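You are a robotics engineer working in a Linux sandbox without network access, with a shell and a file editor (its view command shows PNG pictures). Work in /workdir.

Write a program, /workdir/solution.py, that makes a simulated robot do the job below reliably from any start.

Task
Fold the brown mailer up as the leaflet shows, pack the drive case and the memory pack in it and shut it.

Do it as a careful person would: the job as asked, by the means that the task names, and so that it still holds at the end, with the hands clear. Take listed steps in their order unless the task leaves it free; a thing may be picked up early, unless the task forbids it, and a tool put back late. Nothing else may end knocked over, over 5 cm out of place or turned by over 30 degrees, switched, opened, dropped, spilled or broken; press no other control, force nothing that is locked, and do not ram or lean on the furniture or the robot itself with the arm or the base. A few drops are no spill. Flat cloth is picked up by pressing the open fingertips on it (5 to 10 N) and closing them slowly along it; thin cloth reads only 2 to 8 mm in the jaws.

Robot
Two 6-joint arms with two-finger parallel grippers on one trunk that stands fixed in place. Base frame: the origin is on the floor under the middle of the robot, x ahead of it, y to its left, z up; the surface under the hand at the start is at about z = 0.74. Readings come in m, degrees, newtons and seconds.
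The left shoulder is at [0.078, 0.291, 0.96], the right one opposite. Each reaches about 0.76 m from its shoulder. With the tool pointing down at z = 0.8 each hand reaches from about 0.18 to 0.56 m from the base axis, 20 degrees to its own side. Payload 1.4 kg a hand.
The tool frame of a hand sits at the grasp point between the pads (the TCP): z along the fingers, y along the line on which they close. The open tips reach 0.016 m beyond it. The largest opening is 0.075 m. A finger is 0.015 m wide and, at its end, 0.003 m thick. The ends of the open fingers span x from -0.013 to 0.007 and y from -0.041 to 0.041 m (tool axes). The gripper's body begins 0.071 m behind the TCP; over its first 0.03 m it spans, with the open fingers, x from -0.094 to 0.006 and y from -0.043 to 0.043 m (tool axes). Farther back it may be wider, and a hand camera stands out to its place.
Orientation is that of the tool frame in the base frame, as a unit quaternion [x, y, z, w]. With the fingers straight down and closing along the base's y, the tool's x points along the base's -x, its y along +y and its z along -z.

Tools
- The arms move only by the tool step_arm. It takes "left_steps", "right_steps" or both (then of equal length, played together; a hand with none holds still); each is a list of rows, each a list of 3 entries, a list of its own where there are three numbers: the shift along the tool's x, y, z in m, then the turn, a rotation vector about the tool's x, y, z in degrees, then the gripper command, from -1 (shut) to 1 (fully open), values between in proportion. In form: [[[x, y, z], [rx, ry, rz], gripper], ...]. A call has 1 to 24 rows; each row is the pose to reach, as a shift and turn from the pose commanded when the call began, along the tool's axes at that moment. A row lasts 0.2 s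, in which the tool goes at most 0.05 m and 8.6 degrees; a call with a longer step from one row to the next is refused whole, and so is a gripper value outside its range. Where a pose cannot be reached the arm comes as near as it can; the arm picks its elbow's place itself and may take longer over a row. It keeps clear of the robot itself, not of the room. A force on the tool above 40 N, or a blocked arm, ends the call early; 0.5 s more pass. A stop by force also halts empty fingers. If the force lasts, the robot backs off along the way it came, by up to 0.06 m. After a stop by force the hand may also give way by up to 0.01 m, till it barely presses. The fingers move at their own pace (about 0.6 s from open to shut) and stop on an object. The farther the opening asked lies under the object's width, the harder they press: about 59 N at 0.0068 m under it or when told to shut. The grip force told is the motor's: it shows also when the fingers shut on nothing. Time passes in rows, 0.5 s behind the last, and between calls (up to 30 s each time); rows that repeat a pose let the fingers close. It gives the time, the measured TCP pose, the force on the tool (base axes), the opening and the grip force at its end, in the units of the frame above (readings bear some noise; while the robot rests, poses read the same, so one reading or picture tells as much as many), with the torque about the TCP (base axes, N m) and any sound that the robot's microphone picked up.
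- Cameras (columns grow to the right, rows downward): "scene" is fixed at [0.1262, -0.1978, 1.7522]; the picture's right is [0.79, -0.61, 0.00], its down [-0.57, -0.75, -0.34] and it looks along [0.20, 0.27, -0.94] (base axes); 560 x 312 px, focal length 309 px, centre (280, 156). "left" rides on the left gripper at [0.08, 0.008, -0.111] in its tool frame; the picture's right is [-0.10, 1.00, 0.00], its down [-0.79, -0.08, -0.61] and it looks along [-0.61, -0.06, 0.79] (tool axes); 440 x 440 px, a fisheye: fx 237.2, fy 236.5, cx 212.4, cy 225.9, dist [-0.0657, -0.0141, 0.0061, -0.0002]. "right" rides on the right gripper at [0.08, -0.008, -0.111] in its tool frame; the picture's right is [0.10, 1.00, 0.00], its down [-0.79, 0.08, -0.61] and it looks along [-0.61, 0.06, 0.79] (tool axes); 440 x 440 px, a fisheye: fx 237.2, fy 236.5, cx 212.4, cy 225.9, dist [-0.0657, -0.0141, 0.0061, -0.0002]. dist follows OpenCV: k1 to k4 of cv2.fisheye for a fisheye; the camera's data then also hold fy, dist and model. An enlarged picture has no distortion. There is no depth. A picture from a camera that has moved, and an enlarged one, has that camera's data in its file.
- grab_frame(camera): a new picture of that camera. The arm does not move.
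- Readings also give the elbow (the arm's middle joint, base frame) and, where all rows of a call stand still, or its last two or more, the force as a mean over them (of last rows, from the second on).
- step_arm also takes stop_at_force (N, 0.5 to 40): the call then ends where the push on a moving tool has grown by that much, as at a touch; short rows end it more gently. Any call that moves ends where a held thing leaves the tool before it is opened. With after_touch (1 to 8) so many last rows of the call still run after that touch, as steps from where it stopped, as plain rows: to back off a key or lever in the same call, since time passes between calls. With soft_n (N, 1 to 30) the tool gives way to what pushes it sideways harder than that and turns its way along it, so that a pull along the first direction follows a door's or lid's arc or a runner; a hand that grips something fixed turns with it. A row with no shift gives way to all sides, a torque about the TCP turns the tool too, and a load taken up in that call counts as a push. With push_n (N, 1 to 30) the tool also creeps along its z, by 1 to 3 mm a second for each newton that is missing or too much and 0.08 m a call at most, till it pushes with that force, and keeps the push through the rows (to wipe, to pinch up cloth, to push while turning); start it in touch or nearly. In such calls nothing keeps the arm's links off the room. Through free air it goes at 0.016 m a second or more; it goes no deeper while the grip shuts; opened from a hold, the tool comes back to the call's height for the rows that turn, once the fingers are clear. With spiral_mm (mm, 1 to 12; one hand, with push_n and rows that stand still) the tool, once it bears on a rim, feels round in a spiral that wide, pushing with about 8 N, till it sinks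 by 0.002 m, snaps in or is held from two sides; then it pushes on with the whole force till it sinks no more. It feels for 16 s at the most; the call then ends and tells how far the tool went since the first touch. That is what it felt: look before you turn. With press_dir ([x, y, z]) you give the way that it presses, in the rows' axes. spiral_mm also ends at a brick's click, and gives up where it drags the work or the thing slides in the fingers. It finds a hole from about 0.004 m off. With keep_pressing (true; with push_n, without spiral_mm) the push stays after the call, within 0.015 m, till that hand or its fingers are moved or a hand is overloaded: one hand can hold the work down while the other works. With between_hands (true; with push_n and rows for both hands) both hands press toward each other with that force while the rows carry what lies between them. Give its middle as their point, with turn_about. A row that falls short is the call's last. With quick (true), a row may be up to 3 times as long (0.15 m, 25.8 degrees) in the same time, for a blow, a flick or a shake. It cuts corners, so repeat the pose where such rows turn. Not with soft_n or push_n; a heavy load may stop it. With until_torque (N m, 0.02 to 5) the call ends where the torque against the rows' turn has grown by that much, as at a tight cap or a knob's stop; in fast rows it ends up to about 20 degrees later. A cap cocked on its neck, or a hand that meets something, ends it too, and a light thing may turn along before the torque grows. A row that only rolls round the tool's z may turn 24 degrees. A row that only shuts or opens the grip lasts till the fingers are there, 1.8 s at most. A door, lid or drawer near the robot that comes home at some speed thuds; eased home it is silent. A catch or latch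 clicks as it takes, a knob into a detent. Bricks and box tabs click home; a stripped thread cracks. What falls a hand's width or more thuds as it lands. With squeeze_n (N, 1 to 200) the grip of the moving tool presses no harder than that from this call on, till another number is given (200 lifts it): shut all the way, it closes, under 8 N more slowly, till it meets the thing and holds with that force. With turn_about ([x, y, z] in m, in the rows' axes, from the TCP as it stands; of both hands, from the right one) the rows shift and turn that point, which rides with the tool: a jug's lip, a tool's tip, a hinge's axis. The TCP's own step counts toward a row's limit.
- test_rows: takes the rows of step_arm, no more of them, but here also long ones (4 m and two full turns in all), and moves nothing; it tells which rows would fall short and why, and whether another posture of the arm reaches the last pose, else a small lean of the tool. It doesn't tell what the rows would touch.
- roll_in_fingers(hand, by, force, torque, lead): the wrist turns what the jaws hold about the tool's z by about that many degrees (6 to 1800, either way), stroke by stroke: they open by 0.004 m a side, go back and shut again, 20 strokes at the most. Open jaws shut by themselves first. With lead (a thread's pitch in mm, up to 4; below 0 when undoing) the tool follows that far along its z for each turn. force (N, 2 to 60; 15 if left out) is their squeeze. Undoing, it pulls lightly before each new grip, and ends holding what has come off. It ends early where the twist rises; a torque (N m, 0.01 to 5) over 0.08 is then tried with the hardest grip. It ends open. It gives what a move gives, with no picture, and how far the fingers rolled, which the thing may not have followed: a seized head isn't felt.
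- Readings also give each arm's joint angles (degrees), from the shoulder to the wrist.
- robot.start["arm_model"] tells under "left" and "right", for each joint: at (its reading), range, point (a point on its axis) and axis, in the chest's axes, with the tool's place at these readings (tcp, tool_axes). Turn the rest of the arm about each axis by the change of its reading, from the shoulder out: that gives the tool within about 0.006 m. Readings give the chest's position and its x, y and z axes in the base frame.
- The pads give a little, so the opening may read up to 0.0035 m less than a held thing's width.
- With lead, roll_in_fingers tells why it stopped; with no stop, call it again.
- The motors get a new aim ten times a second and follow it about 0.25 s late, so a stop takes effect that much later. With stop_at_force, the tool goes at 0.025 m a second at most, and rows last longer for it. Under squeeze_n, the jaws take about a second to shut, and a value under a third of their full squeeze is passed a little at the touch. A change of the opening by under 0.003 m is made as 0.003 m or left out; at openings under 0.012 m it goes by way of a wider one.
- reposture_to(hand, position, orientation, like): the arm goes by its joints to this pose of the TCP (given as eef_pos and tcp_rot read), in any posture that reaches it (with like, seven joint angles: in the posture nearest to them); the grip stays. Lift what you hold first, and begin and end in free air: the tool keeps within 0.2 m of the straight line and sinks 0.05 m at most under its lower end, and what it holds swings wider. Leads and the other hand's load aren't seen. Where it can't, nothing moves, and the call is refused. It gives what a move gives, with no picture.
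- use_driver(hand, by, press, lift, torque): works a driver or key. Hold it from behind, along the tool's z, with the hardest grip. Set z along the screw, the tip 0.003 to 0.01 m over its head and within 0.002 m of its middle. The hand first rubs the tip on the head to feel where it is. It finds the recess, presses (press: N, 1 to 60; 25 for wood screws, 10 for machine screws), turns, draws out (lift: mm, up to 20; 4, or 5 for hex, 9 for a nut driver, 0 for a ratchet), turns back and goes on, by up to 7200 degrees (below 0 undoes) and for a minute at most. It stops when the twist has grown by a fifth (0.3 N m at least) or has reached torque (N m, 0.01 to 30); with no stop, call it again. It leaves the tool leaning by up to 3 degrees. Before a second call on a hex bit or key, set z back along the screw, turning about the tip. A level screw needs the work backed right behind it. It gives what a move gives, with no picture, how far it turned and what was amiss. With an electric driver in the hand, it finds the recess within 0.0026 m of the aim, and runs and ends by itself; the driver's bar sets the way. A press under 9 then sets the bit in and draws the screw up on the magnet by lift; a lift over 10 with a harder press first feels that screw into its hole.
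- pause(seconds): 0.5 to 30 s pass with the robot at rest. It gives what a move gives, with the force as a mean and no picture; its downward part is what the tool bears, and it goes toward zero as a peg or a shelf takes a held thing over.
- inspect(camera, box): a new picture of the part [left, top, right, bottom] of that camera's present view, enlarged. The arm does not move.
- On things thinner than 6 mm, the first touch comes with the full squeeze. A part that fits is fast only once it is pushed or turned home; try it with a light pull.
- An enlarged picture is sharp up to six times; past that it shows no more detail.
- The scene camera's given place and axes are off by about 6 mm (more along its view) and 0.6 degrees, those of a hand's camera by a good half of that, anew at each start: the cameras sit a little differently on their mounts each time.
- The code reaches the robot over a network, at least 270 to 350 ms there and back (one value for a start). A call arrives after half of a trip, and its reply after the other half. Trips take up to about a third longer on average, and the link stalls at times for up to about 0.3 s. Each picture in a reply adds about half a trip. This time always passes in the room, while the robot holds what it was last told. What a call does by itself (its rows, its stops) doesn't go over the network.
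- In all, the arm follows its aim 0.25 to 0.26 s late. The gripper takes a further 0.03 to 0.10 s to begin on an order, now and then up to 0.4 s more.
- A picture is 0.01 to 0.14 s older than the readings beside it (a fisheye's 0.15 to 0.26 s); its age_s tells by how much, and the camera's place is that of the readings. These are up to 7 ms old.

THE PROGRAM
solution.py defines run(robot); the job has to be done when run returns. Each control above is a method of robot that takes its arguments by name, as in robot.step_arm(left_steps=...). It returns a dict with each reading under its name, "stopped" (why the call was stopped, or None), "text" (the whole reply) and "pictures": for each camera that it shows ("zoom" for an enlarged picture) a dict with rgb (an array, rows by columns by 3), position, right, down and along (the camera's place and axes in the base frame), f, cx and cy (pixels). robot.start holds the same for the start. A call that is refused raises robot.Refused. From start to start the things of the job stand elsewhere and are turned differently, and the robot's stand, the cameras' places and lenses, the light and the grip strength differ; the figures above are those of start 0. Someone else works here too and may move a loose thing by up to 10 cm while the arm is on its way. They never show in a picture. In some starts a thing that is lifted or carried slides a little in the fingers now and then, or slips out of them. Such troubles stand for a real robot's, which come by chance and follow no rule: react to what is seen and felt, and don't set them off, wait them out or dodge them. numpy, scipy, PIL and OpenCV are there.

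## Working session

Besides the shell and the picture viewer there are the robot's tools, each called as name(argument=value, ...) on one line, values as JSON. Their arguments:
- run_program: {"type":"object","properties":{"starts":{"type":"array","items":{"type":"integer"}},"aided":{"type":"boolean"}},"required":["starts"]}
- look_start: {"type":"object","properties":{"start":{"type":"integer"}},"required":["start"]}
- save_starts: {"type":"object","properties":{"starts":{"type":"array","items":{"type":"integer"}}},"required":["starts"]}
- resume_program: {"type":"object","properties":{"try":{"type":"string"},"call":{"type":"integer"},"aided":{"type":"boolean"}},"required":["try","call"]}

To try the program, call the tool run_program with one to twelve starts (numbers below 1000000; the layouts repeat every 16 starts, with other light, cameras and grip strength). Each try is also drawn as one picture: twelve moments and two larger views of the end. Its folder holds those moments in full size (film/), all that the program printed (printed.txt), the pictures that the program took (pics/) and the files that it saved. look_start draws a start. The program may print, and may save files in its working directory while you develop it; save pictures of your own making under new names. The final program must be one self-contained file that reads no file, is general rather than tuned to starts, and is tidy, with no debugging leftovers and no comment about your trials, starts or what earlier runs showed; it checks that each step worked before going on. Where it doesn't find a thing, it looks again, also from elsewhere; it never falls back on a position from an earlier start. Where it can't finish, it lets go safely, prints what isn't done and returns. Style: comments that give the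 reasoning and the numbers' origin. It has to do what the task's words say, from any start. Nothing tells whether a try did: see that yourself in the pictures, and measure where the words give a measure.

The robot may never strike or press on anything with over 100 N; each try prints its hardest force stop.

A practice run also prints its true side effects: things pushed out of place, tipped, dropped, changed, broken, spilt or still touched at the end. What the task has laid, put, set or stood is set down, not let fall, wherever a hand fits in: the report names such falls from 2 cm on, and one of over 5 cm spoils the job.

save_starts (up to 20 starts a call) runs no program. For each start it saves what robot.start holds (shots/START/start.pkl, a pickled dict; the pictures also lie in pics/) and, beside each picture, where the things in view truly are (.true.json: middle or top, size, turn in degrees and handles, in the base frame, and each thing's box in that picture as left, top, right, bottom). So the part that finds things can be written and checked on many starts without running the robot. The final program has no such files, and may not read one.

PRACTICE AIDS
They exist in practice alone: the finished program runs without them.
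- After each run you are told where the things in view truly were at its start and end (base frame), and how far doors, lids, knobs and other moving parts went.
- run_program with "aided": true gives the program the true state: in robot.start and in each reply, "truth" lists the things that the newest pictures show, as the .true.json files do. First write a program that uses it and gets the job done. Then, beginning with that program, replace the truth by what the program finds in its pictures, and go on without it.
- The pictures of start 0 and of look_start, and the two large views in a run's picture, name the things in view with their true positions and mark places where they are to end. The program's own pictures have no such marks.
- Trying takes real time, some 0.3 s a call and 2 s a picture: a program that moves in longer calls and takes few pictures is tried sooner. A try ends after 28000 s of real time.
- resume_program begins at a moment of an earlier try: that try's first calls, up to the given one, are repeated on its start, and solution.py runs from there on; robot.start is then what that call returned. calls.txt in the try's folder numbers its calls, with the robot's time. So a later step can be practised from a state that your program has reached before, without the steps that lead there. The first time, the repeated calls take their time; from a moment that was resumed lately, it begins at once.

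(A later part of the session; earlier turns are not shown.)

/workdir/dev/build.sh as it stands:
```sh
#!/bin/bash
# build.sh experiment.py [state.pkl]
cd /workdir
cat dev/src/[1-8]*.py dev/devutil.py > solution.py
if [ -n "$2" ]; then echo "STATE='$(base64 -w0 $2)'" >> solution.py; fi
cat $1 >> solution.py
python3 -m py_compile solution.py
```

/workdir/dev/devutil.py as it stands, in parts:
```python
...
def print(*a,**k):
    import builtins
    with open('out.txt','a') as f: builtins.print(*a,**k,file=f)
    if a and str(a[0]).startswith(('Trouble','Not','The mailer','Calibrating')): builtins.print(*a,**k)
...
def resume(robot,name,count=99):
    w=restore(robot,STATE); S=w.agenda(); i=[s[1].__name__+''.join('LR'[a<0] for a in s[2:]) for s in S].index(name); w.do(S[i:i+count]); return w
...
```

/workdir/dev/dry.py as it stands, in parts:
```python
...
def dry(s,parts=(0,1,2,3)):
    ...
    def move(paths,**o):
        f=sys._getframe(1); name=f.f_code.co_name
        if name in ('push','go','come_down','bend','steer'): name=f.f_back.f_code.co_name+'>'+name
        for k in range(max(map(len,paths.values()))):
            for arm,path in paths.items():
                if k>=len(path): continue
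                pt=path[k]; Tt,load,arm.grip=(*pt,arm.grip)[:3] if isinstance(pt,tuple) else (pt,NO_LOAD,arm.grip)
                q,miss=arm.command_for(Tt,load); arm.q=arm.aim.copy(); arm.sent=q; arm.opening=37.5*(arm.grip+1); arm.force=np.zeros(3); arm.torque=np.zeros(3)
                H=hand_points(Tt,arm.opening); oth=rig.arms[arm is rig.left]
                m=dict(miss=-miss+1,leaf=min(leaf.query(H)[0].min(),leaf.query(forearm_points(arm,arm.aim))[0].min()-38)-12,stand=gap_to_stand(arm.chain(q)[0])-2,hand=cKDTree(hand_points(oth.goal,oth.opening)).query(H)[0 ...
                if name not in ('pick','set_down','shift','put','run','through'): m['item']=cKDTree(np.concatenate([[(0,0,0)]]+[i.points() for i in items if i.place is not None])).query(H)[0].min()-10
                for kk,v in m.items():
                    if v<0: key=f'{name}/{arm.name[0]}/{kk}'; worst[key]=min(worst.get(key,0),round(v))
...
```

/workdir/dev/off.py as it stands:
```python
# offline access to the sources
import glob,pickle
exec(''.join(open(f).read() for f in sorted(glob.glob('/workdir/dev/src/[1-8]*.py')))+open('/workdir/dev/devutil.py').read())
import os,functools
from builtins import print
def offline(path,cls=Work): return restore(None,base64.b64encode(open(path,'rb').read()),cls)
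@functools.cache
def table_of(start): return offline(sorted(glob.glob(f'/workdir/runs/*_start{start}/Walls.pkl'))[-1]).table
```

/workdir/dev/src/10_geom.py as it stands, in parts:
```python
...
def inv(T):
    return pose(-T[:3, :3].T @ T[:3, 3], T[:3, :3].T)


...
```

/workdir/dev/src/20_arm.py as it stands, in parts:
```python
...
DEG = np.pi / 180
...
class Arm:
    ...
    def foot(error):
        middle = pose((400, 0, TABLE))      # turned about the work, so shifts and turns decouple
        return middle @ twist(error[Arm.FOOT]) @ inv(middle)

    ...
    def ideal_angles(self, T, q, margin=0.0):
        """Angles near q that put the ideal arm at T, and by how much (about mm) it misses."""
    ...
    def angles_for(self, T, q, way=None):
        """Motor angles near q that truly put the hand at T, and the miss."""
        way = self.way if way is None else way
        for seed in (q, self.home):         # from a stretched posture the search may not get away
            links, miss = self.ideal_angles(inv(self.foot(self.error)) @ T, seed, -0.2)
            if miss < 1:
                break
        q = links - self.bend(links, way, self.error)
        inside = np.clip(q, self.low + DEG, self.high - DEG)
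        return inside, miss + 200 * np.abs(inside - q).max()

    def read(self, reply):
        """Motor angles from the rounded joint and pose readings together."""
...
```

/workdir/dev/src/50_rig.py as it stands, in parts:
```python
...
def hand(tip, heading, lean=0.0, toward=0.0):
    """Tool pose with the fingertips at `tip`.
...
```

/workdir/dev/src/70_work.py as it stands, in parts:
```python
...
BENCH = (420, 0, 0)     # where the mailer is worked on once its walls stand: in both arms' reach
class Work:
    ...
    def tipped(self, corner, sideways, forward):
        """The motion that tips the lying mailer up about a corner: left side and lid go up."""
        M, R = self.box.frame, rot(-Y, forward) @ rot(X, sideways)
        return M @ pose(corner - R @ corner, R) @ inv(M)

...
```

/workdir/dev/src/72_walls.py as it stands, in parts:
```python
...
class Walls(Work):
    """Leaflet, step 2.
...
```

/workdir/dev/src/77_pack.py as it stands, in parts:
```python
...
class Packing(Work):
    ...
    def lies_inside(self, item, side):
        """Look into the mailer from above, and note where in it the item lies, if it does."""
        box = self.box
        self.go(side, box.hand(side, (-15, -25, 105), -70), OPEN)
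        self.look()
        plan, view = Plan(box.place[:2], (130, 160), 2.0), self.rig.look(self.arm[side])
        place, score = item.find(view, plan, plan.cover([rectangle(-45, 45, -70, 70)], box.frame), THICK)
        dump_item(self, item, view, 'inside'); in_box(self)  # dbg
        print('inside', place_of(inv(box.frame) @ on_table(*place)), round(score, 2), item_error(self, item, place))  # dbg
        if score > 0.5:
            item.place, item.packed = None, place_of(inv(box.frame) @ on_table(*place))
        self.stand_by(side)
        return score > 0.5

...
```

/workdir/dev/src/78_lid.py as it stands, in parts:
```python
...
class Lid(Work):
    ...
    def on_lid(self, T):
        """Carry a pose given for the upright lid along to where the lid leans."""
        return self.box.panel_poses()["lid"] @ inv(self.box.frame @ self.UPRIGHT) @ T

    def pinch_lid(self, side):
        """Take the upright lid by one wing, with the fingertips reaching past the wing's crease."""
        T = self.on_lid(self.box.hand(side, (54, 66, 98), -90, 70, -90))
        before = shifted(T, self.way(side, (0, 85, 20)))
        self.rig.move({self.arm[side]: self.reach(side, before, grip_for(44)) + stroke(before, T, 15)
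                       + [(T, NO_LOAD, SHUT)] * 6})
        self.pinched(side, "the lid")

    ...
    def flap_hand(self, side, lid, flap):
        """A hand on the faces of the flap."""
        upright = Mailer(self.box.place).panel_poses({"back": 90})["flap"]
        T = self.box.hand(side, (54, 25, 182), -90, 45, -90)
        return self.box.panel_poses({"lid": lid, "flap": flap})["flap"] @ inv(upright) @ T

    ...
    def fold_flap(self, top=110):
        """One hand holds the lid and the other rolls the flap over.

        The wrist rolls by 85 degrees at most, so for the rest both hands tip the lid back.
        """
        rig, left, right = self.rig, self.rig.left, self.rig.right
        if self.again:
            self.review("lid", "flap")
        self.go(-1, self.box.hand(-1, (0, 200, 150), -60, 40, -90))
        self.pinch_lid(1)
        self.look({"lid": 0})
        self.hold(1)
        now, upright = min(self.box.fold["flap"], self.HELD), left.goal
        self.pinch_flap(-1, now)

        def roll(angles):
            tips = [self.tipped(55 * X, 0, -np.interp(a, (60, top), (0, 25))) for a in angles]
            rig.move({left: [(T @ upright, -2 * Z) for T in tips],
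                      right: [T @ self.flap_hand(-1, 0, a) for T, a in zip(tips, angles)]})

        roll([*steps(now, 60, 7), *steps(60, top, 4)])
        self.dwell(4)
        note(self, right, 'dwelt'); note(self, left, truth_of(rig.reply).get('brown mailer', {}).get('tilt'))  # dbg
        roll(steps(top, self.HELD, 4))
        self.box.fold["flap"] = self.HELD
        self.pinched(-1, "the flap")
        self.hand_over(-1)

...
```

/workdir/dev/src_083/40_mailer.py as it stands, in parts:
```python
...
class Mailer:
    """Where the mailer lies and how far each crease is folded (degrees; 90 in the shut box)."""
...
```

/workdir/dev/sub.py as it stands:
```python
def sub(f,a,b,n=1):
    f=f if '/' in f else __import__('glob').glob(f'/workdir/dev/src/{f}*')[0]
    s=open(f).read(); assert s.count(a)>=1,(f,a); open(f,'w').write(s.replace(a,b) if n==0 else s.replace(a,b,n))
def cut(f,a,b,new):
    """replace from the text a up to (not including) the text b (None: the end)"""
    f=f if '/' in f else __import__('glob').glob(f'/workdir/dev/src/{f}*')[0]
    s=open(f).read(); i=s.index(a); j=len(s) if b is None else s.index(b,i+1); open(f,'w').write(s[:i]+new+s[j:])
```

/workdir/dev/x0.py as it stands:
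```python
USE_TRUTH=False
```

```bash
cd /workdir && python3 - <<'EOF'
exec(open('/workdir/dev/sub.py').read())
sub('77','box.hand(side, (-15, -25, 105), -70)','box.hand(side, (-30, -35, 100), -90, 15, -90)')
sub('78','''"""A hand on the faces of the flap."""''','''"""A hand on the faces of the flap; the right one leans more, so that both fit there."""''')
sub('78','(54, 25, 182), -90, 45, -90)','(54, 25, 182), -90, 50 - 5 * side, -90)')
sub('78','(0, 25))) for a','(0, 27))) for a')
sub('78','rolls by 85 degrees','rolls by about 85 degrees')
EOF
export OMP_NUM_THREADS=1; for s in 1 3 7; do CAL=runs/083_start$s/Walls.pkl python3 dev/dry.py $s 2>&1 | tail -4; done & for s in 8 9 14; do CAL=runs/083_start$s/Walls.pkl python3 dev/dry.py $s 2>&1 | tail -4; done; wait
```

```text
8 430 dri->[548. 340. -10.] {'lay_on_table/l/item': -9, 'roll/l/miss': -30}
1 380 dri->[524. 340. -10.] {'lay_on_table/l/item': -4, 'roll/l/miss': -38}
9 335 dri->[296. 292. -10.] {'lay_on_table/l/item': -7, 'roll/l/miss': -26}
3 365 dri->[404. 364. 170.] {'lay_on_table/l/item': -6, 'get_under_side/l/item': -1}
7 340 mem->[ 332. -320.  190.] dri->[308. 292. -10.] {'lay_on_table/r/item': -6, 'lay_on_table/l/item': -9, 'roll/l/miss': -27}
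14 330 mem->[ 344. -380.   10.] {'lay_on_table/r/item': -8, 'hold_floor>come_down/r/stand': -1, 'roll/l/miss': -39}
```

```bash
cd /workdir && cat > /tmp/t.py <<'EOF'
exec(open('/workdir/dev/off.py').read())
W=[offline(f'runs/083_start{s}/Walls.pkl') for s in (1,3,7,8,9,14)]
for w in W: w.box=Mailer(BENCH); w.box.fold.update(back=90,front=90)
a=W[0].arm[1]; print(a.low/DEG,a.high/DEG)
for z,lean in ((98,70),(104,60),(110,55),(115,50),(98,80)):
  print(z,lean)
  for w in W[:1]+W[5:]:
    arm=w.arm[1]; q=arm.home; o=[]
    for t in range(0,33,2):
        q,m=arm.angles_for(w.tipped(55*X,0,-t)@w.box.hand(1,(54,66,z),-90,lean,-90),q)
        if t in (0,20,24,28,32): o.append(f'{t}:{(q[3:]/DEG).round()}{m:.0f}')
    print(*o)
EOF
python3 /tmp/t.py
```

```text
[-148.  -88.    2.  -88.    2. -118.] [173. 118. 175.  88. 178. 118.]
98 70
0:[ 14.  19. -59.]0 20:[ 52.  15. -61.]0 24:[ 62.  15. -62.]0 28:[ 73.  14. -62.]0 32:[ 87.  14. -62.]21
0:[ 17.  20. -63.]0 20:[ 56.  16. -65.]0 24:[ 66.  15. -65.]0 28:[ 80.  15. -66.]0 32:[ 87.  14. -65.]44
104 60
0:[ 26.  29. -62.]0 20:[ 68.  25. -65.]0 24:[ 82.  24. -66.]0 28:[ 87.  23. -66.]27 32:[ 87.  23. -64.]43
0:[ 29.  30. -67.]0 20:[ 74.  25. -69.]0 24:[ 87.  24. -69.]4 28:[ 87.  24. -69.]69 32:[ 87.  23. -68.]87
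110 55
0:[ 31.  34. -63.]0 20:[ 77.  29. -66.]0 24:[ 87.  28. -66.]20 28:[ 87.  28. -66.]60 32:[ 87.  27. -66.]89
0:[ 35.  35. -67.]0 20:[ 85.  30. -70.]0 24:[ 87.  29. -70.]64 28:[ 87.  28. -68.]81 32:[ 87.  27. -69.]56
115 50
0:[ 36.  39. -63.]0 20:[ 87.  34. -66.]16 24:[ 87.  33. -66.]60 28:[ 87.  32. -67.]82 32:[ 87.  31. -67.]92
0:[ 40.  40. -67.]0 20:[ 87.  34. -70.]56 24:[ 87.  33. -69.]76 28:[ 87.  33. -70.]53 32:[ 87.  32. -71.]75
98 80
0:[ -7.   9. -48.]0 20:[ 26.   7. -47.]0 24:[ 33.   6. -47.]0 28:[ 40.   6. -47.]0 32:[ 49.   5. -47.]0
0:[ -5.  10. -51.]0 20:[ 27.   7. -49.]0 24:[ 34.   7. -49.]0 28:[ 42.   6. -49.]0 32:[ 51.   6. -50.]0
```

```bash
cd /workdir && python3 - <<'EOF'
exec(open('/workdir/dev/sub.py').read())
cut('20','        for seed in (q, self.home):','        q = links - self.bend','''        ideal = inv(self.foot(self.error)) @ T
        links, miss = self.ideal_angles(ideal, q, -0.2)
        if miss > 1:        # from a stretched posture the search may not get away
            links, miss = min((links, miss), self.ideal_angles(ideal, self.home, -0.2), key=lambda found: found[1])
''')
EOF
cat > /tmp/t.py <<'EOF'
exec(open('/workdir/dev/off.py').read())
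W=[offline(f'runs/083_start{s}/Walls.pkl') for s in (1,3,7,8,9,14)]
for place in ((420,0,0),(424,6,2),(416,-6,-2)):
  for w in W: w.box=Mailer(place); w.box.fold.update(back=86,front=90)
  for lean in (70,75,78):
    o=[]
    for w in W:
      arm=w.arm[1]; q=arm.home
      for t in (0,10,20,24,27): q,m=arm.angles_for(w.tipped(55*X,0,-t)@w.on_lid(w.box.hand(1,(54,66,98),-90,lean,-90)),q)
      o.append(f'{(q[3:5]/DEG).round()}{m:.0f}')
    print(place,lean,*o)
EOF
python3 /tmp/t.py
```

```text
(420, 0, 0) 70 [87. 14.]6 [79. 17.]0 [87. 17.]10 [87. 16.]12 [84. 17.]1 [79. 14.]8
(420, 0, 0) 75 [68.  9.]0 [61. 12.]0 [68. 12.]0 [68. 12.]0 [64. 12.]0 [73. 10.]0
(420, 0, 0) 78 [56.  7.]0 [49. 10.]0 [55. 10.]0 [55.  9.]0 [51. 10.]0 [59.  8.]0
(424, 6, 2) 70 [76. 14.]0 [69. 16.]0 [77. 17.]0 [78. 16.]0 [74. 17.]0 [87. 14.]0
(424, 6, 2) 75 [60.  9.]0 [53. 12.]0 [60. 12.]0 [60. 12.]0 [56. 13.]0 [64. 10.]0
(424, 6, 2) 78 [48.  7.]0 [41. 10.]0 [47. 10.]0 [47. 10.]0 [43. 10.]0 [51.  8.]0
(416, -6, -2) 70 [81. 14.]8 [81. 17.]5 [83. 17.]11 [86. 16.]12 [80. 17.]10 [87. 14.]27
(416, -6, -2) 75 [77. 10.]0 [69. 12.]0 [79. 12.]0 [79. 12.]0 [74. 13.]0 [85. 10.]1
(416, -6, -2) 78 [65.  7.]0 [57. 10.]0 [65. 10.]0 [65.  9.]0 [61. 10.]0 [70.  7.]0
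```

```bash
cd /workdir && python3 - <<'EOF'
exec(open('/workdir/dev/sub.py').read())
sub('78','(54, 66, 98), -90, 70, -90)','(54, 66, 108), -90, 77, -90)')
sub('/workdir/dev/dry.py',"'shift','put'","'shift','lay_on_table','put'")
EOF
export OMP_NUM_THREADS=1; for s in 1 7; do CAL=runs/083_start$s/Walls.pkl python3 dev/dry.py $s 2>&1 | tail -4; done & for s in  9 14; do CAL=runs/083_start$s/Walls.pkl python3 dev/dry.py $s 2>&1 | tail -4; done; wait
cat > dev/x2.py <<'EOF'
def run_really(robot): resume(robot,'fold_flap')
EOF
dev/build.sh dev/x2.py runs/083_start9/Lid.pkl
```

```text
9 335 dri->[296. 292. -10.] {}
1 380 dri->[524. 340. -10.] {}
14 330 mem->[ 344. -380.   10.] {'hold_floor>come_down/r/stand': -1}
7 340 mem->[ 332. -320.  190.] dri->[308. 292. -10.] {}
```

resume_program(try="083_start9", call=365, aided=true)

```text
start 9: the program ran to its end; ended at 913 s after 94 calls; force stops 0; side effects: none; picture: runs/084_start9/film.png
truly, at the start (base frame, m): brown mailer middle [0.341, -0.098, 0.741], turned -129.0 degrees; drive case middle [0.426, 0.233, 0.748], turned 14.0 degrees; brown mailer inside top [0.344, -0.101, 0.743], turned -129.0 degrees; memory pack middle [0.328, -0.467, 0.748], turned -17.0 degrees; brown mailer right back ear middle [0.333, -0.239, 0.741], turned to 0.0 degrees (shut 90.0, open 0.0); brown mailer right outer wall middle [0.262, -0.194, 0.741], turned to -0.0 degrees (shut 90.0, open 0.0); brown mailer right wall top middle [0.241, -0.221, 0.741], turned to 0.0 degrees (shut 90.0, open 0.0); brown mailer right lid wing middle [0.405, -0.286, 0.741], turned to 0.0 degrees (shut 90.0, open 0.0); brown mailer right inner wall middle [0.22, -0.246, 0.741], turned to 0.0 degrees (shut 90.0, open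 0.0); brown mailer back wall middle [0.406, -0.152, 0.741], turned to -0.0 degrees (shut 90.0, open 0.0); brown mailer lid middle [0.47, -0.204, 0.741], turned to -0.0 degrees (shut 90.0, open 0.0); brown mailer right front ear middle [0.204, -0.134, 0.741], turned to -0.0 degrees (shut 90.0, open 0.0); brown mailer front wall middle [0.276, -0.045, 0.741], turned to 0.0 degrees (shut 90.0, open 0.0); brown mailer tuck flap middle [0.532, -0.255, 0.741], turned to -0.0 degrees (shut 90.0, open 0.0); brown mailer left back ear middle [0.477, -0.063, 0.741], turned to 0.0 degrees (shut 90.0, open 0.0); brown mailer left lid wing middle [0.537, -0.124, 0.741], turned to 0.0 degrees (shut 90.0, open 0.0)
truly, at the end (base frame, m): brown mailer left wall top middle [0.427, 0.091, 0.803], turned to 81.2 degrees (shut 90.0, open 0.0); brown mailer right wall top middle [0.427, -0.09, 0.803], turned to 80.8 degrees (shut 90.0, open 0.0); brown mailer left outer wall middle [0.427, 0.094, 0.772], turned to 89.6 degrees (shut 90.0, open 0.0); brown mailer right outer wall middle [0.427, -0.093, 0.772], turned to 89.6 degrees (shut 90.0, open 0.0); brown mailer left inner wall middle [0.427, 0.087, 0.774], turned to 98.1 degrees (shut 90.0, open 0.0); brown mailer left lid wing middle [0.428, 0.083, 0.778], turned to 89.0 degrees (shut 90.0, open 0.0); brown mailer right inner wall middle [0.427, -0.086, 0.774], turned to 98.4 degrees (shut 90.0, open 0.0); brown mailer right lid wing middle [0.428, -0.082, 0.778], turned to 89.0 degrees (shut 90.0, open 0.0); brown mailer lid middle [0.427, 0.001, 0.8], turned to 91.3 degrees (shut 90.0, open 0.0); brown mailer back wall middle [0.48, 0.001, 0.772], turned to 91.2 degrees (shut 90.0, open 0.0); brown mailer tuck flap middle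 [0.376, 0.001, 0.771], turned to 88.3 degrees (shut 90.0, open 0.0); brown mailer front wall middle [0.373, 0.001, 0.772], turned to 89.2 degrees (shut 90.0, open 0.0); mailer leaflet middle [0.723, -0.141, 0.873], turned -98.0 degrees
truly, parts that move: brown mailer right back ear turns from 90 (shut) to 0 (open) degrees: 0 at the start, -25.1 to 140.3 on the way, 89.5 at the end; brown mailer right outer wall turns from 90 (shut) to 0 (open) degrees: -0 at the start, -0 to 90.4 on the way, 89.6 at the end; brown mailer right wall top turns from 90 (shut) to 0 (open) degrees: 0 at the start, 0 to 99.8 on the way, 80.8 at the end; brown mailer right lid wing turns from 90 (shut) to 0 (open) degrees: 0 at the start, 0 to 146.7 on the way, 89 at the end; brown mailer right inner wall turns from 90 (shut) to 0 (open) degrees: 0 at the start, -0.1 to 106.4 on the way, 98.4 at the end; brown mailer back wall turns from 90 (shut) to 0 (open) degrees: -0 at the start, -0.1 to 146.8 on the way, 91.2 at the end; brown mailer lid turns from 90 (shut) to 0 (open) degrees: -0 at the start, -0.9 to 91.3 on the way, 91.3 at the end; brown mailer right front ear turns from 90 (shut) to 0 (open) degrees: -0 at the start, -27.9 to 143.2 on the way, 89.5 at the end
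The mailer is folded, packed and shut.
```

```bash
cd /workdir; cut -c1-170 runs/084_start9/out.txt
```

```text
--- fold_flap t=0 call 0
L1 Job.fold_flap+10 [419.3  -4.3   0.5] err [-1.2 -1.3 -0.2] lid:2(+2) q 0.91 | front=90 back=90 feL=90 beL=90 outerL=90 topL=81 innerL=98 topR=81
   dwelt [117.9 -26.6 151.6] [ 0. -0.  1.] flap=107 innerR=98
   27 [103.1  67.4  93.6] [-2. -1.  1.] 
L2 Job.hand_over+4 [420.3  -3.    0.3] err [ 0.1 -1.2  0.1] lid:3(+2) flap:40(-3) q 0.87 | flap=44 beR=90
--- fold_wingL t=753 call 15
   bent 150 149 F2.3 [ 40.4  35.6 104.2] [1. 1. 0.] wingL=148
   dwelt 30.700000000000003 [ 39.3  37.2 104.7] [-0. -0.  2.] 
L3 Job.fold_wing+14 [419.7  -2.7   0.7] err [ 0.1 -1.  -0.1] lid:3(+3) flap:38(-5) wingL:91(+3) q 0.87 | wingL=88
--- fold_wingR t=779 call 30
L4 Job.hand_over+4 [419.3  -2.    0.3] err [-0.2 -0.6 -0.4] lid:3(+3) flap:41(-2) q 0.88 | 
   bent 150 148 F2.5 [ 39.3 -36.4 103.4] [ 2. -3.  1.] feR=90 outerR=90 wingR=147
   dwelt 30.599999999999998 [ 37.7 -39.3 103.8] [ 1. -1.  2.] 
L5 Job.fold_wing+14 [419.4  -1.   -0.2] err [ 1.1  0.1 -0.2] lid:2(+3) flap:44(-1) wingR:88(+1) q 0.84 | wingR=87
--- shut t=823 call 52
   [ 0.8  1.5 -0.9] [ 21.8  23.5 174.1] [-0.  0.  9.] lid=11
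   [1.6 0.3 1.6] [  2.4  24.7 164.6] [ 1. -1.  4.] lid=21
   [-0.9 -0.5 -0.1] [ -8.6  25.5 159.4] [ 1. -2.  5.] lid=29 flap=39
   [-0.6 -0.7  0.3] [-21.3  25.7 150.3] [ 0. -1.  4.] lid=37 flap=34
   [-0.7 -0.8  0.5] [-21.3  25.8 150.1] [ 1. -0.  4.] 
L6 Job.review+2 [417.3   0.1   0.4] err [-0.9  0.9  0.6] lid:22(+3) q 0.86 | lid=19 flap=49
   [ 4.3 -1.3  4.4] [  8.8  16.3 159.5] [-1.  0.  0.] lid=24 flap=65
   [ 0.6  0.4 -2.9] [  6.7  14.6 143.5] [-3.  1.  2.] lid=26 flap=87
   [ 2.5  0.5 -0.8] [  6.6  14.5 126.7] [-4.  0.  4.] lid=30 flap=108
   [ 1.3 -0.   1.1] [  6.8  15.1 118.1] [-2.  0.  4.] flap=121
   [-4.8 -1.9  2.6] [  5.1  16.8 111.8] [1. 0. 2.] flap=126
   [-6.2 -0.5 -2.8] [ -3.2  15.5 106.5] [2. 1. 2.] lid=36
   [-6.1 -0.1 -7.7] [-9.4 15.  96.8] [1. 1. 2.] lid=44 wingR=89
   [ 2.2 -0.1 -0.2] [-21.4  15.1  75.5] [1. 2. 4.] lid=70 flap=117
L7 Job.shut+15 [417.8   0.1   0.3] err [0.4 0.9 0.4] lid:73(+3) flap:118(+1) q 0.89 | 
   bent 92 90 F6.4 [-32.1  16.6  68.8] [ 0.  1. 10.] lid=91 flap=88
   dwelt [-32.2  16.5  69. ] [-0.  1. 11.] 
L8 Job.review+2 [416.5   0.7   0.2] err [-0.9 -0.3  0.3] lid:89 flap:85 q 0.91 | 
The mailer is folded, packed and shut.
```

View /workdir/runs/084_start9/film.png

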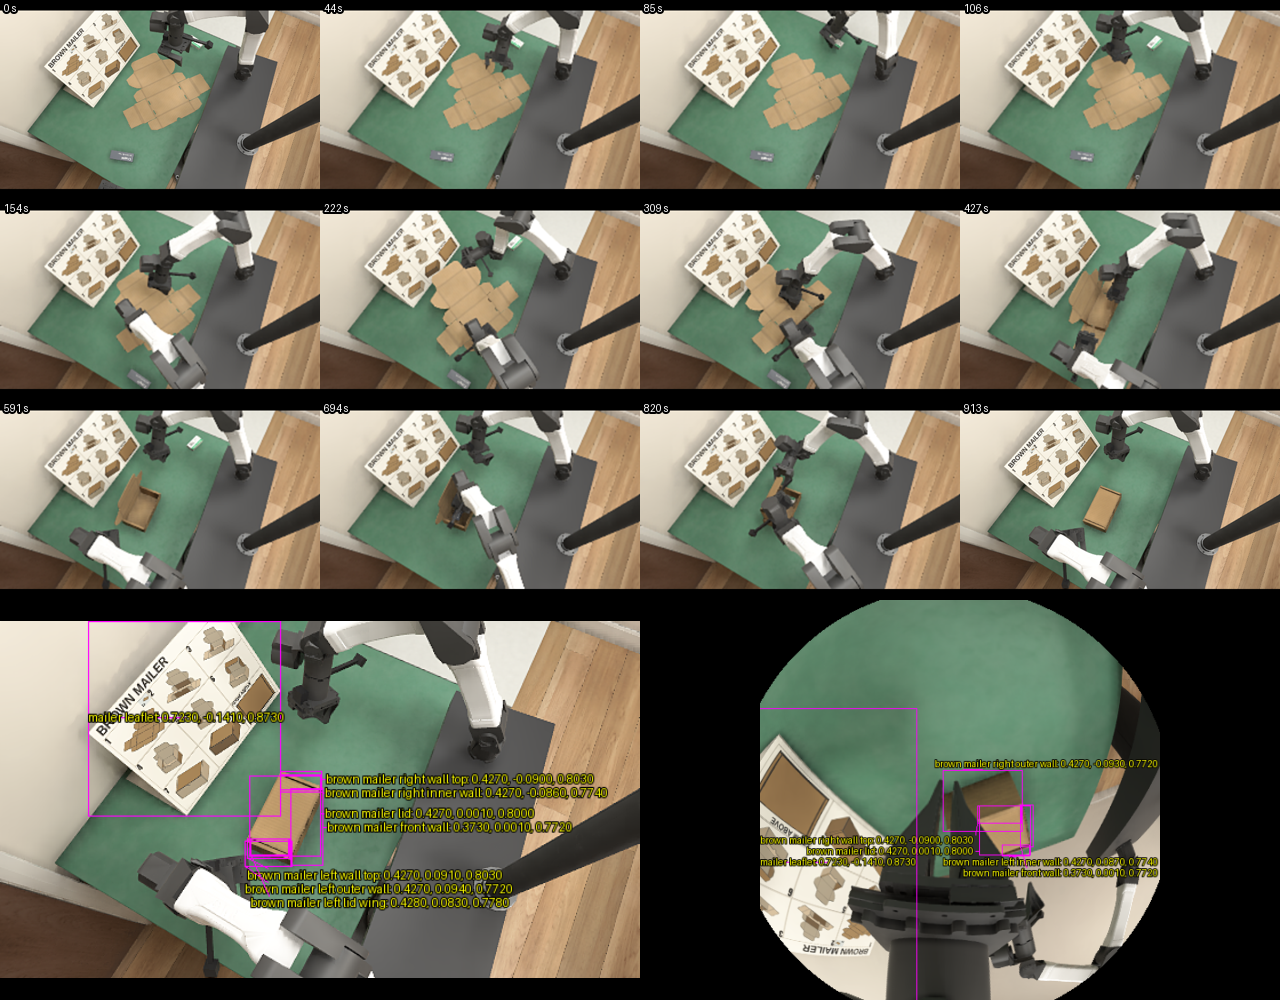

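```bash
cd /workdir && dev/build.sh dev/x0.py
```

```text
(no output)
```

run_program(starts=[100,101,102,104,106,107,108,109,111,114], aided=true)

```text
start 100: the program ran to its end; ended at 870 s after 445 calls; force stops 0; side effects: none; picture: runs/085_start100/film.png
truly, at the start (base frame, m): brown mailer middle [0.452, -0.068, 0.741], turned -100.0 degrees; drive case middle [0.388, 0.338, 0.748], turned 136.0 degrees; brown mailer inside top [0.456, -0.069, 0.743], turned -100.0 degrees; memory pack middle [0.543, -0.32, 0.748], turned -102.0 degrees; brown mailer left front ear middle [0.39, 0.058, 0.741], turned to -0.0 degrees (shut 90.0, open 0.0); brown mailer front wall middle [0.369, -0.053, 0.741], turned to 0.0 degrees (shut 90.0, open 0.0); brown mailer left outer wall middle [0.474, 0.054, 0.741], turned to -0.0 degrees (shut 90.0, open 0.0); brown mailer left wall top middle [0.48, 0.087, 0.741], turned to 0.0 degrees (shut 90.0, open 0.0); brown mailer left inner wall middle [0.486, 0.12, 0.741], turned to 0.0 degrees (shut 90.0, open 0.0); brown mailer right front ear middle [0.35, -0.166, 0.741], turned to -0.0 degrees (shut 90.0, open 0.0); brown mailer right inner wall middle [0.418, -0.256, 0.741], turned to 0.0 degrees (shut 90.0, open 0.0); brown mailer left back ear middle [0.554, 0.029, 0.741], turned to 0.0 degrees (shut 90.0, open 0.0); brown mailer right outer wall middle [0.43, -0.19, 0.741], turned to -0.0 degrees (shut 90.0, open 0.0); brown mailer back wall middle [0.535, -0.083, 0.741], turned to -0.0 degrees (shut 90.0, open 0.0); brown mailer right wall top middle [0.424, -0.224, 0.741], turned to 0.0 degrees (shut 90.0, open 0.0); brown mailer right back ear middle [0.514, -0.195, 0.741], turned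 to 0.0 degrees (shut 90.0, open 0.0)
truly, at the end (base frame, m): brown mailer right wall top middle [0.432, -0.096, 0.803], turned to 81.4 degrees (shut 90.0, open 0.0); brown mailer left wall top middle [0.43, 0.084, 0.803], turned to 80.3 degrees (shut 90.0, open 0.0); brown mailer right outer wall middle [0.432, -0.1, 0.772], turned to 89.6 degrees (shut 90.0, open 0.0); brown mailer right inner wall middle [0.432, -0.093, 0.774], turned to 97.9 degrees (shut 90.0, open 0.0); brown mailer left outer wall middle [0.43, 0.087, 0.772], turned to 89.6 degrees (shut 90.0, open 0.0); brown mailer right lid wing middle [0.433, -0.089, 0.778], turned to 89.0 degrees (shut 90.0, open 0.0); brown mailer left inner wall middle [0.43, 0.08, 0.774], turned to 98.9 degrees (shut 90.0, open 0.0); brown mailer left lid wing middle [0.431, 0.076, 0.778], turned to 89.0 degrees (shut 90.0, open 0.0); brown mailer lid middle [0.431, -0.006, 0.8], turned to 91.3 degrees (shut 90.0, open 0.0); brown mailer tuck flap middle [0.38, -0.007, 0.771], turned to 88.3 degrees (shut 90.0, open 0.0); brown mailer front wall middle [0.377, -0.007, 0.772], turned to 89.2 degrees (shut 90.0, open 0.0); brown mailer back wall middle [0.484, -0.005, 0.772], turned to 91.2 degrees (shut 90.0, open 0.0); mailer leaflet middle [0.822, 0.072, 0.873], turned -82.0 degrees
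truly, parts that move: brown mailer left front ear turns from 90 (shut) to 0 (open) degrees: -0 at the start, -24.6 to 143.7 on the way, 89.5 at the end; brown mailer front wall turns from 90 (shut) to 0 (open) degrees: 0 at the start, 0 to 145.2 on the way, 89.2 at the end; brown mailer left outer wall turns from 90 (shut) to 0 (open) degrees: -0 at the start, -0.1 to 90.4 on the way, 89.6 at the end; brown mailer left wall top turns from 90 (shut) to 0 (open) degrees: 0 at the start, 0 to 93.9 on the way, 80.3 at the end; brown mailer left inner wall turns from 90 (shut) to 0 (open) degrees: 0 at the start, 0 to 108.9 on the way, 98.9 at the end; brown mailer right front ear turns from 90 (shut) to 0 (open) degrees: -0 at the start, -24.6 to 143 on the way, 89.5 at the end; brown mailer right inner wall turns from 90 (shut) to 0 (open) degrees: 0 at the start, 0 to 107.1 on the way, 97.9 at the end; brown mailer left back ear turns from 90 (shut) to 0 (open) degrees: 0 at the start, -23 to 137.9 on the way, 89.5 at the end
The mailer is folded, packed and shut.

start 101: the program ran to its end; ended at 884 s after 436 calls; force stops 0; side effects: none; picture: runs/085_start101/film.png
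truly, at the start (base frame, m): brown mailer middle [0.444, -0.136, 0.741], turned -117.0 degrees; drive case middle [0.498, 0.332, 0.748], turned -114.0 degrees; brown mailer inside top [0.448, -0.137, 0.743], turned -117.0 degrees; memory pack middle [0.502, -0.405, 0.748], turned 39.0 degrees; brown mailer right inner wall middle [0.356, -0.305, 0.741], turned to 0.0 degrees (shut 90.0, open 0.0); brown mailer right wall top middle [0.371, -0.276, 0.741], turned to 0.0 degrees (shut 90.0, open 0.0); brown mailer right outer wall middle [0.387, -0.246, 0.741], turned to -0.0 degrees (shut 90.0, open 0.0); brown mailer right back ear middle [0.465, -0.275, 0.741], turned to 0.0 degrees (shut 90.0, open 0.0); brown mailer right front ear middle [0.318, -0.198, 0.741], turned to -0.0 degrees (shut 90.0, open 0.0); brown mailer right lid wing middle [0.545, -0.306, 0.741], turned to 0.0 degrees (shut 90.0, open 0.0)
truly, at the end (base frame, m): brown mailer left wall top middle [0.43, 0.089, 0.803], turned to 80.6 degrees (shut 90.0, open 0.0); brown mailer right wall top middle [0.434, -0.091, 0.803], turned to 81.1 degrees (shut 90.0, open 0.0); brown mailer left outer wall middle [0.43, 0.093, 0.772], turned to 89.6 degrees (shut 90.0, open 0.0); brown mailer right outer wall middle [0.434, -0.094, 0.772], turned to 89.6 degrees (shut 90.0, open 0.0); brown mailer left inner wall middle [0.43, 0.086, 0.774], turned to 98.7 degrees (shut 90.0, open 0.0); brown mailer left lid wing middle [0.431, 0.082, 0.778], turned to 89.0 degrees (shut 90.0, open 0.0); brown mailer right inner wall middle [0.434, -0.087, 0.774], turned to 98.2 degrees (shut 90.0, open 0.0); brown mailer right lid wing middle [0.435, -0.083, 0.778], turned to 89.0 degrees (shut 90.0, open 0.0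); brown mailer lid middle [0.433, -0.001, 0.8], turned to 91.3 degrees (shut 90.0, open 0.0); brown mailer back wall middle [0.486, 0.0, 0.772], turned to 91.2 degrees (shut 90.0, open 0.0); brown mailer tuck flap middle [0.381, -0.002, 0.771], turned to 88.3 degrees (shut 90.0, open 0.0); brown mailer front wall middle [0.378, -0.002, 0.772], turned to 89.2 degrees (shut 90.0, open 0.0)
truly, parts that move: brown mailer right inner wall turns from 90 (shut) to 0 (open) degrees: 0 at the start, 0 to 103.7 on the way, 98.2 at the end; brown mailer right wall top turns from 90 (shut) to 0 (open) degrees: 0 at the start, 0 to 99.6 on the way, 81.1 at the end; brown mailer right outer wall turns from 90 (shut) to 0 (open) degrees: -0 at the start, -0 to 90.4 on the way, 89.6 at the end; brown mailer right back ear turns from 90 (shut) to 0 (open) degrees: 0 at the start, -26.2 to 144.8 on the way, 89.5 at the end; brown mailer right front ear turns from 90 (shut) to 0 (open) degrees: -0 at the start, -26.1 to 145.6 on the way, 89.5 at the end; brown mailer right lid wing turns from 90 (shut) to 0 (open) degrees: 0 at the start, 0 to 148.9 on the way, 89 at the end; brown mailer front wall turns from 90 (shut) to 0 (open) degrees: 0 at the start, 0 to 145.8 on the way, 89.2 at the end; brown mailer back wall turns from 90 (shut) to 0 (open) degrees: -0 at the start, -0.1 to 147.2 on the way, 91.2 at the end
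The mailer is folded, packed and shut.

start 102: the program ran to its end; ended at 856 s after 439 calls; force stops 0; side effects: none; picture: runs/085_start102/film.png
truly, at the start (base frame, m): brown mailer middle [0.401, -0.096, 0.741], turned -101.0 degrees; drive case middle [0.413, 0.238, 0.748], turned 92.0 degrees; brown mailer inside top [0.405, -0.097, 0.743], turned -101.0 degrees; memory pack middle [0.429, -0.375, 0.748], turned -172.0 degrees; brown mailer left front ear middle [0.34, 0.031, 0.741], turned to -0.0 degrees (shut 90.0, open 0.0); brown mailer left wall top middle [0.43, 0.059, 0.741], turned to 0.0 degrees (shut 90.0, open 0.0); brown mailer left inner wall middle [0.436, 0.092, 0.741], turned to 0.0 degrees (shut 90.0, open 0.0); brown mailer left outer wall middle [0.424, 0.026, 0.741], turned to -0.0 degrees (shut 90.0, open 0.0); brown mailer front wall middle [0.318, -0.081, 0.741], turned to 0.0 degrees (shut 90.0, open 0.0); brown mailer right front ear middle [0.298, -0.193, 0.741], turned to -0.0 degrees (shut 90.0, open 0.0); brown mailer right wall top middle [0.372, -0.251, 0.741], turned to 0.0 degrees (shut 90.0, open 0.0); brown mailer left back ear middle [0.504, 0.0, 0.741], turned to 0.0 degrees (shut 90.0, open 0.0); brown mailer right inner wall middle [0.366, -0.284, 0.741], turned to 0.0 degrees (shut 90.0, open 0.0); brown mailer right outer wall middle [0.378, -0.218, 0.741], turned to -0.0 degrees (shut 90.0, open 0.0); brown mailer right back ear middle [0.462, -0.223, 0.741], turned to 0.0 degrees (shut 90.0, open 0.0); brown mailer back wall middle [0.484, -0.112, 0.741], turned to -0.0 degrees (shut 90.0, open 0.0)
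truly, at the end (base frame, m): brown mailer left wall top middle [0.431, 0.096, 0.803], turned to 80.9 degrees (shut 90.0, open 0.0); brown mailer right wall top middle [0.434, -0.085, 0.803], turned to 79.7 degrees (shut 90.0, open 0.0); brown mailer left outer wall middle [0.431, 0.099, 0.772], turned to 89.6 degrees (shut 90.0, open 0.0); brown mailer right outer wall middle [0.434, -0.088, 0.772], turned to 89.6 degrees (shut 90.0, open 0.0); brown mailer left inner wall middle [0.431, 0.092, 0.774], turned to 98.4 degrees (shut 90.0, open 0.0); brown mailer left lid wing middle [0.432, 0.088, 0.778], turned to 89.0 degrees (shut 90.0, open 0.0); brown mailer right inner wall middle [0.434, -0.081, 0.774], turned to 99.5 degrees (shut 90.0, open 0.0); brown mailer right lid wing middle [0.435, -0.077, 0.778], turned to 89.0 degrees (shut 90.0, open 0.0); brown mailer lid middle [0.433, 0.005, 0.8], turned to 91.3 degrees (shut 90.0, open 0.0); brown mailer tuck flap middle [0.381, 0.004, 0.771], turned to 88.3 degrees (shut 90.0, open 0.0); brown mailer back wall middle [0.486, 0.006, 0.772], turned to 91.2 degrees (shut 90.0, open 0.0); brown mailer front wall middle [0.378, 0.004, 0.772], turned to 89.2 degrees (shut 90.0, open 0.0); mailer leaflet middle [0.797, -0.062, 0.873], turned -91.0 degrees
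truly, parts that move: brown mailer left front ear turns from 90 (shut) to 0 (open) degrees: -0 at the start, -24.6 to 142 on the way, 89.5 at the end; brown mailer left wall top turns from 90 (shut) to 0 (open) degrees: 0 at the start, 0 to 97.5 on the way, 80.9 at the end; brown mailer left inner wall turns from 90 (shut) to 0 (open) degrees: 0 at the start, 0 to 109.3 on the way, 98.4 at the end; brown mailer left outer wall turns from 90 (shut) to 0 (open) degrees: -0 at the start, -0.1 to 90.4 on the way, 89.6 at the end; brown mailer front wall turns from 90 (shut) to 0 (open) degrees: 0 at the start, 0 to 145.2 on the way, 89.2 at the end; brown mailer right front ear turns from 90 (shut) to 0 (open) degrees: -0 at the start, -24.6 to 143.1 on the way, 89.5 at the end; brown mailer right wall top turns from 90 (shut) to 0 (open) degrees: 0 at the start, 0 to 99.8 on the way, 79.7 at the end; brown mailer left back ear turns from 90 (shut) to 0 (open) degrees: 0 at the start, -24 to 140.2 on the way, 89.5 at the end
The mailer is folded, packed and shut.

start 104: the program ran to its end; ended at 858 s after 442 calls; force stops 0; side effects: none; picture: runs/085_start104/film.png
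truly, at the start (base frame, m): brown mailer middle [0.458, -0.07, 0.741], turned -81.0 degrees; drive case middle [0.533, 0.308, 0.748], turned 57.0 degrees; brown mailer inside top [0.462, -0.069, 0.743], turned -81.0 degrees; memory pack middle [0.542, -0.396, 0.748], turned 146.0 degrees; brown mailer left front ear middle [0.358, 0.029, 0.741], turned to -0.0 degrees (shut 90.0, open 0.0); brown mailer left inner wall middle [0.427, 0.119, 0.741], turned to 0.0 degrees (shut 90.0, open 0.0); brown mailer left wall top middle [0.433, 0.086, 0.741], turned to 0.0 degrees (shut 90.0, open 0.0); brown mailer left outer wall middle [0.438, 0.052, 0.741], turned to -0.0 degrees (shut 90.0, open 0.0); brown mailer right front ear middle [0.394, -0.196, 0.741], turned to -0.0 degrees (shut 90.0, open 0.0); brown mailer front wall middle [0.375, -0.083, 0.741], turned to 0.0 degrees (shut 90.0, open 0.0); brown mailer left back ear middle [0.522, 0.056, 0.741], turned to 0.0 degrees (shut 90.0, open 0.0); brown mailer right outer wall middle [0.478, -0.192, 0.741], turned to -0.0 degrees (shut 90.0, open 0.0); brown mailer right wall top middle [0.484, -0.226, 0.741], turned to 0.0 degrees (shut 90.0, open 0.0); brown mailer right inner wall middle [0.489, -0.258, 0.741], turned to 0.0 degrees (shut 90.0, open 0.0); brown mailer back wall middle [0.542, -0.056, 0.741], turned to -0.0 degrees (shut 90.0, open 0.0); brown mailer left lid wing middle [0.607, 0.06, 0.741], turned to 0.0 degrees (shut 90.0, open 0.0)
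truly, at the end (base frame, m): brown mailer right wall top middle [0.424, -0.086, 0.803], turned to 79.8 degrees (shut 90.0, open 0.0); brown mailer left wall top middle [0.418, 0.094, 0.803], turned to 80.3 degrees (shut 90.0, open 0.0); brown mailer right outer wall middle [0.424, -0.09, 0.772], turned to 89.6 degrees (shut 90.0, open 0.0); brown mailer left outer wall middle [0.418, 0.097, 0.772], turned to 89.6 degrees (shut 90.0, open 0.0); brown mailer right inner wall middle [0.423, -0.082, 0.774], turned to 99.5 degrees (shut 90.0, open 0.0); brown mailer left inner wall middle [0.418, 0.09, 0.774], turned to 99.0 degrees (shut 90.0, open 0.0); brown mailer right lid wing middle [0.424, -0.078, 0.778], turned to 89.0 degrees (shut 90.0, open 0.0); brown mailer left lid wing middle [0.419, 0.086, 0.778], turned to 89.0 degrees (shut 90.0, open 0.0); brown mailer lid middle [0.421, 0.004, 0.8], turned to 91.3 degrees (shut 90.0, open 0.0); brown mailer tuck flap middle [0.369, 0.002, 0.771], turned to 88.3 degrees (shut 90.0, open 0.0); brown mailer front wall middle [0.366, 0.002, 0.772], turned to 89.2 degrees (shut 90.0, open 0.0); brown mailer back wall middle [0.474, 0.005, 0.772], turned to 91.2 degrees (shut 90.0, open 0.0)
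truly, parts that move: brown mailer left front ear turns from 90 (shut) to 0 (open) degrees: -0 at the start, -22.9 to 143.4 on the way, 89.5 at the end; brown mailer left inner wall turns from 90 (shut) to 0 (open) degrees: 0 at the start, 0 to 110.4 on the way, 99 at the end; brown mailer left wall top turns from 90 (shut) to 0 (open) degrees: 0 at the start, 0 to 97.8 on the way, 80.3 at the end; brown mailer left outer wall turns from 90 (shut) to 0 (open) degrees: -0 at the start, -0.1 to 90.4 on the way, 89.6 at the end; brown mailer right front ear turns from 90 (shut) to 0 (open) degrees: -0 at the start, -22.9 to 142.1 on the way, 89.5 at the end; brown mailer front wall turns from 90 (shut) to 0 (open) degrees: 0 at the start, 0 to 144.6 on the way, 89.2 at the end; brown mailer left back ear turns from 90 (shut) to 0 (open) degrees: 0 at the start, -23.4 to 140.1 on the way, 89.5 at the end; brown mailer right outer wall turns from 90 (shut) to 0 (open) degrees: -0 at the start, -0 to 90.5 on the way, 89.6 at the end
The mailer is folded, packed and shut.

start 106: the program ran to its end; ended at 851 s after 441 calls; force stops 0; side effects: none; picture: runs/085_start106/film.png
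truly, at the start (base frame, m): brown mailer middle [0.337, 0.064, 0.741], turned -111.0 degrees; drive case middle [0.361, 0.39, 0.748], turned -6.0 degrees; brown mailer inside top [0.341, 0.062, 0.743], turned -111.0 degrees; memory pack middle [0.409, -0.26, 0.748], turned 80.0 degrees; brown mailer right wall top middle [0.281, -0.084, 0.741], turned to 0.0 degrees (shut 90.0, open 0.0); brown mailer right inner wall middle [0.269, -0.115, 0.741], turned to 0.0 degrees (shut 90.0, open 0.0); brown mailer right outer wall middle [0.293, -0.052, 0.741], turned to -0.0 degrees (shut 90.0, open 0.0); brown mailer right front ear middle [0.219, -0.013, 0.741], turned to -0.0 degrees (shut 90.0, open 0.0); brown mailer right back ear middle [0.375, -0.072, 0.741], turned to 0.0 degrees (shut 90.0, open 0.0); brown mailer front wall middle [0.258, 0.094, 0.741], turned to 0.0 degrees (shut 90.0, open 0.0); brown mailer right lid wing middle [0.457, -0.093, 0.741], turned to 0.0 degrees (shut 90.0, open 0.0); brown mailer back wall middle [0.416, 0.034, 0.741], turned to -0.0 degrees (shut 90.0, open 0.0); brown mailer lid middle [0.494, 0.004, 0.741], turned to -0.0 degrees (shut 90.0, open 0.0); brown mailer left front ear middle [0.3, 0.2, 0.741], turned to -0.0 degrees (shut 90.0, open 0.0); brown mailer left outer wall middle [0.381, 0.18, 0.741], turned to -0.0 degrees (shut 90.0, open 0.0); brown mailer left back ear middle [0.455, 0.141, 0.741], turned to 0.0 degrees (shut 90.0, open 0.0)
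truly, at the end (base frame, m): brown mailer middle [0.425, 0.0, 0.741], turned -89.0 degrees; brown mailer right wall top middle [0.427, -0.09, 0.803], turned to 80.6 degrees (shut 90.0, open 0.0); brown mailer left wall top middle [0.423, 0.09, 0.803], turned to 80.7 degrees (shut 90.0, open 0.0); brown mailer right outer wall middle [0.427, -0.094, 0.772], turned to 89.6 degrees (shut 90.0, open 0.0); brown mailer left outer wall middle [0.423, 0.093, 0.772], turned to 89.6 degrees (shut 90.0, open 0.0); brown mailer right inner wall middle [0.427, -0.087, 0.774], turned to 98.6 degrees (shut 90.0, open 0.0); brown mailer right lid wing middle [0.428, -0.082, 0.778], turned to 89.0 degrees (shut 90.0, open 0.0); brown mailer left inner wall middle [0.423, 0.086, 0.774], turned to 98.5 degrees (shut 90.0, open 0.0); brown mailer left lid wing middle [0.424, 0.082, 0.778], turned to 89.0 degrees (shut 90.0, open 0.0); brown mailer lid middle [0.425, 0.0, 0.8], turned to 91.3 degrees (shut 90.0, open 0.0); brown mailer tuck flap middle [0.373, -0.001, 0.771], turned to 88.3 degrees (shut 90.0, open 0.0); brown mailer front wall middle [0.37, -0.001, 0.772], turned to 89.2 degrees (shut 90.0, open 0.0); brown mailer back wall middle [0.478, 0.001, 0.772], turned to 91.2 degrees (shut 90.0, open 0.0); mailer leaflet middle [0.747, 0.03, 0.873], turned -89.0 degrees
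truly, parts that move: brown mailer right wall top turns from 90 (shut) to 0 (open) degrees: 0 at the start, 0 to 99.7 on the way, 80.6 at the end; brown mailer right inner wall turns from 90 (shut) to 0 (open) degrees: 0 at the start, 0 to 106.8 on the way, 98.6 at the end; brown mailer right outer wall turns from 90 (shut) to 0 (open) degrees: -0 at the start, -0 to 90.4 on the way, 89.6 at the end; brown mailer right front ear turns from 90 (shut) to 0 (open) degrees: -0 at the start, -25.8 to 142.7 on the way, 89.5 at the end; brown mailer right back ear turns from 90 (shut) to 0 (open) degrees: 0 at the start, -25.3 to 138.7 on the way, 89.5 at the end; brown mailer front wall turns from 90 (shut) to 0 (open) degrees: 0 at the start, 0 to 145.6 on the way, 89.2 at the end; brown mailer right lid wing turns from 90 (shut) to 0 (open) degrees: 0 at the start, 0 to 149.6 on the way, 89 at the end; brown mailer back wall turns from 90 (shut) to 0 (open) degrees: -0 at the start, -0.1 to 146.9 on the way, 91.2 at the end
The mailer is folded, packed and shut.

start 107: the program ran to its end; ended at 890 s after 436 calls; force stops 0; side effects: none; picture: runs/085_start107/film.png
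truly, at the start (base frame, m): brown mailer middle [0.366, -0.089, 0.741], turned -58.0 degrees; drive case middle [0.458, 0.315, 0.748], turned 44.0 degrees; brown mailer inside top [0.37, -0.087, 0.743], turned -58.0 degrees; memory pack middle [0.424, -0.356, 0.748], turned -37.0 degrees; brown mailer right front ear middle [0.356, -0.23, 0.741], turned to -0.0 degrees (shut 90.0, open 0.0); brown mailer left inner wall middle [0.265, 0.073, 0.741], turned to 0.0 degrees (shut 90.0, open 0.0); brown mailer left wall top middle [0.283, 0.044, 0.741], turned to 0.0 degrees (shut 90.0, open 0.0); brown mailer front wall middle [0.295, -0.134, 0.741], turned to 0.0 degrees (shut 90.0, open 0.0); brown mailer right outer wall middle [0.432, -0.195, 0.741], turned to -0.0 degrees (shut 90.0, open 0.0); brown mailer left back ear middle [0.377, 0.051, 0.741], turned to 0.0 degrees (shut 90.0, open 0.0); brown mailer left outer wall middle [0.301, 0.016, 0.741], turned to -0.0 degrees (shut 90.0, open 0.0); brown mailer right wall top middle [0.45, -0.223, 0.741], turned to 0.0 degrees (shut 90.0, open 0.0); brown mailer right inner wall middle [0.468, -0.251, 0.741], turned to 0.0 degrees (shut 90.0, open 0.0); brown mailer left lid wing middle [0.453, 0.088, 0.741], turned to 0.0 degrees (shut 90.0, open 0.0); brown mailer right back ear middle [0.497, -0.142, 0.741], turned to 0.0 degrees (shut 90.0, open 0.0); brown mailer back wall middle [0.438, -0.045, 0.741], turned to -0.0 degrees (shut 90.0, open 0.0)
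truly, at the end (base frame, m): brown mailer left wall top middle [0.427, 0.087, 0.803], turned to 81.7 degrees (shut 90.0, open 0.0); brown mailer right wall top middle [0.43, -0.094, 0.803], turned to 82.4 degrees (shut 90.0, open 0.0); brown mailer left outer wall middle [0.427, 0.09, 0.772], turned to 89.6 degrees (shut 90.0, open 0.0); brown mailer right outer wall middle [0.43, -0.097, 0.772], turned to 89.6 degrees (shut 90.0, open 0.0); brown mailer left inner wall middle [0.427, 0.083, 0.774], turned to 97.5 degrees (shut 90.0, open 0.0); brown mailer left lid wing middle [0.428, 0.079, 0.778], turned to 89.0 degrees (shut 90.0, open 0.0); brown mailer right inner wall middle [0.43, -0.09, 0.773], turned to 96.9 degrees (shut 90.0, open 0.0); brown mailer right lid wing middle [0.431, -0.086, 0.778], turned to 89.0 degrees (shut 90.0, open 0.0); brown mailer lid middle [0.428, -0.004, 0.8], turned to 91.3 degrees (shut 90.0, open 0.0); brown mailer back wall middle [0.482, -0.003, 0.772], turned to 91.2 degrees (shut 90.0, open 0.0); brown mailer tuck flap middle [0.377, -0.004, 0.771], turned to 88.3 degrees (shut 90.0, open 0.0); brown mailer front wall middle [0.374, -0.005, 0.772], turned to 89.2 degrees (shut 90.0, open 0.0); mailer leaflet middle [0.792, 0.071, 0.873], turned -85.0 degrees
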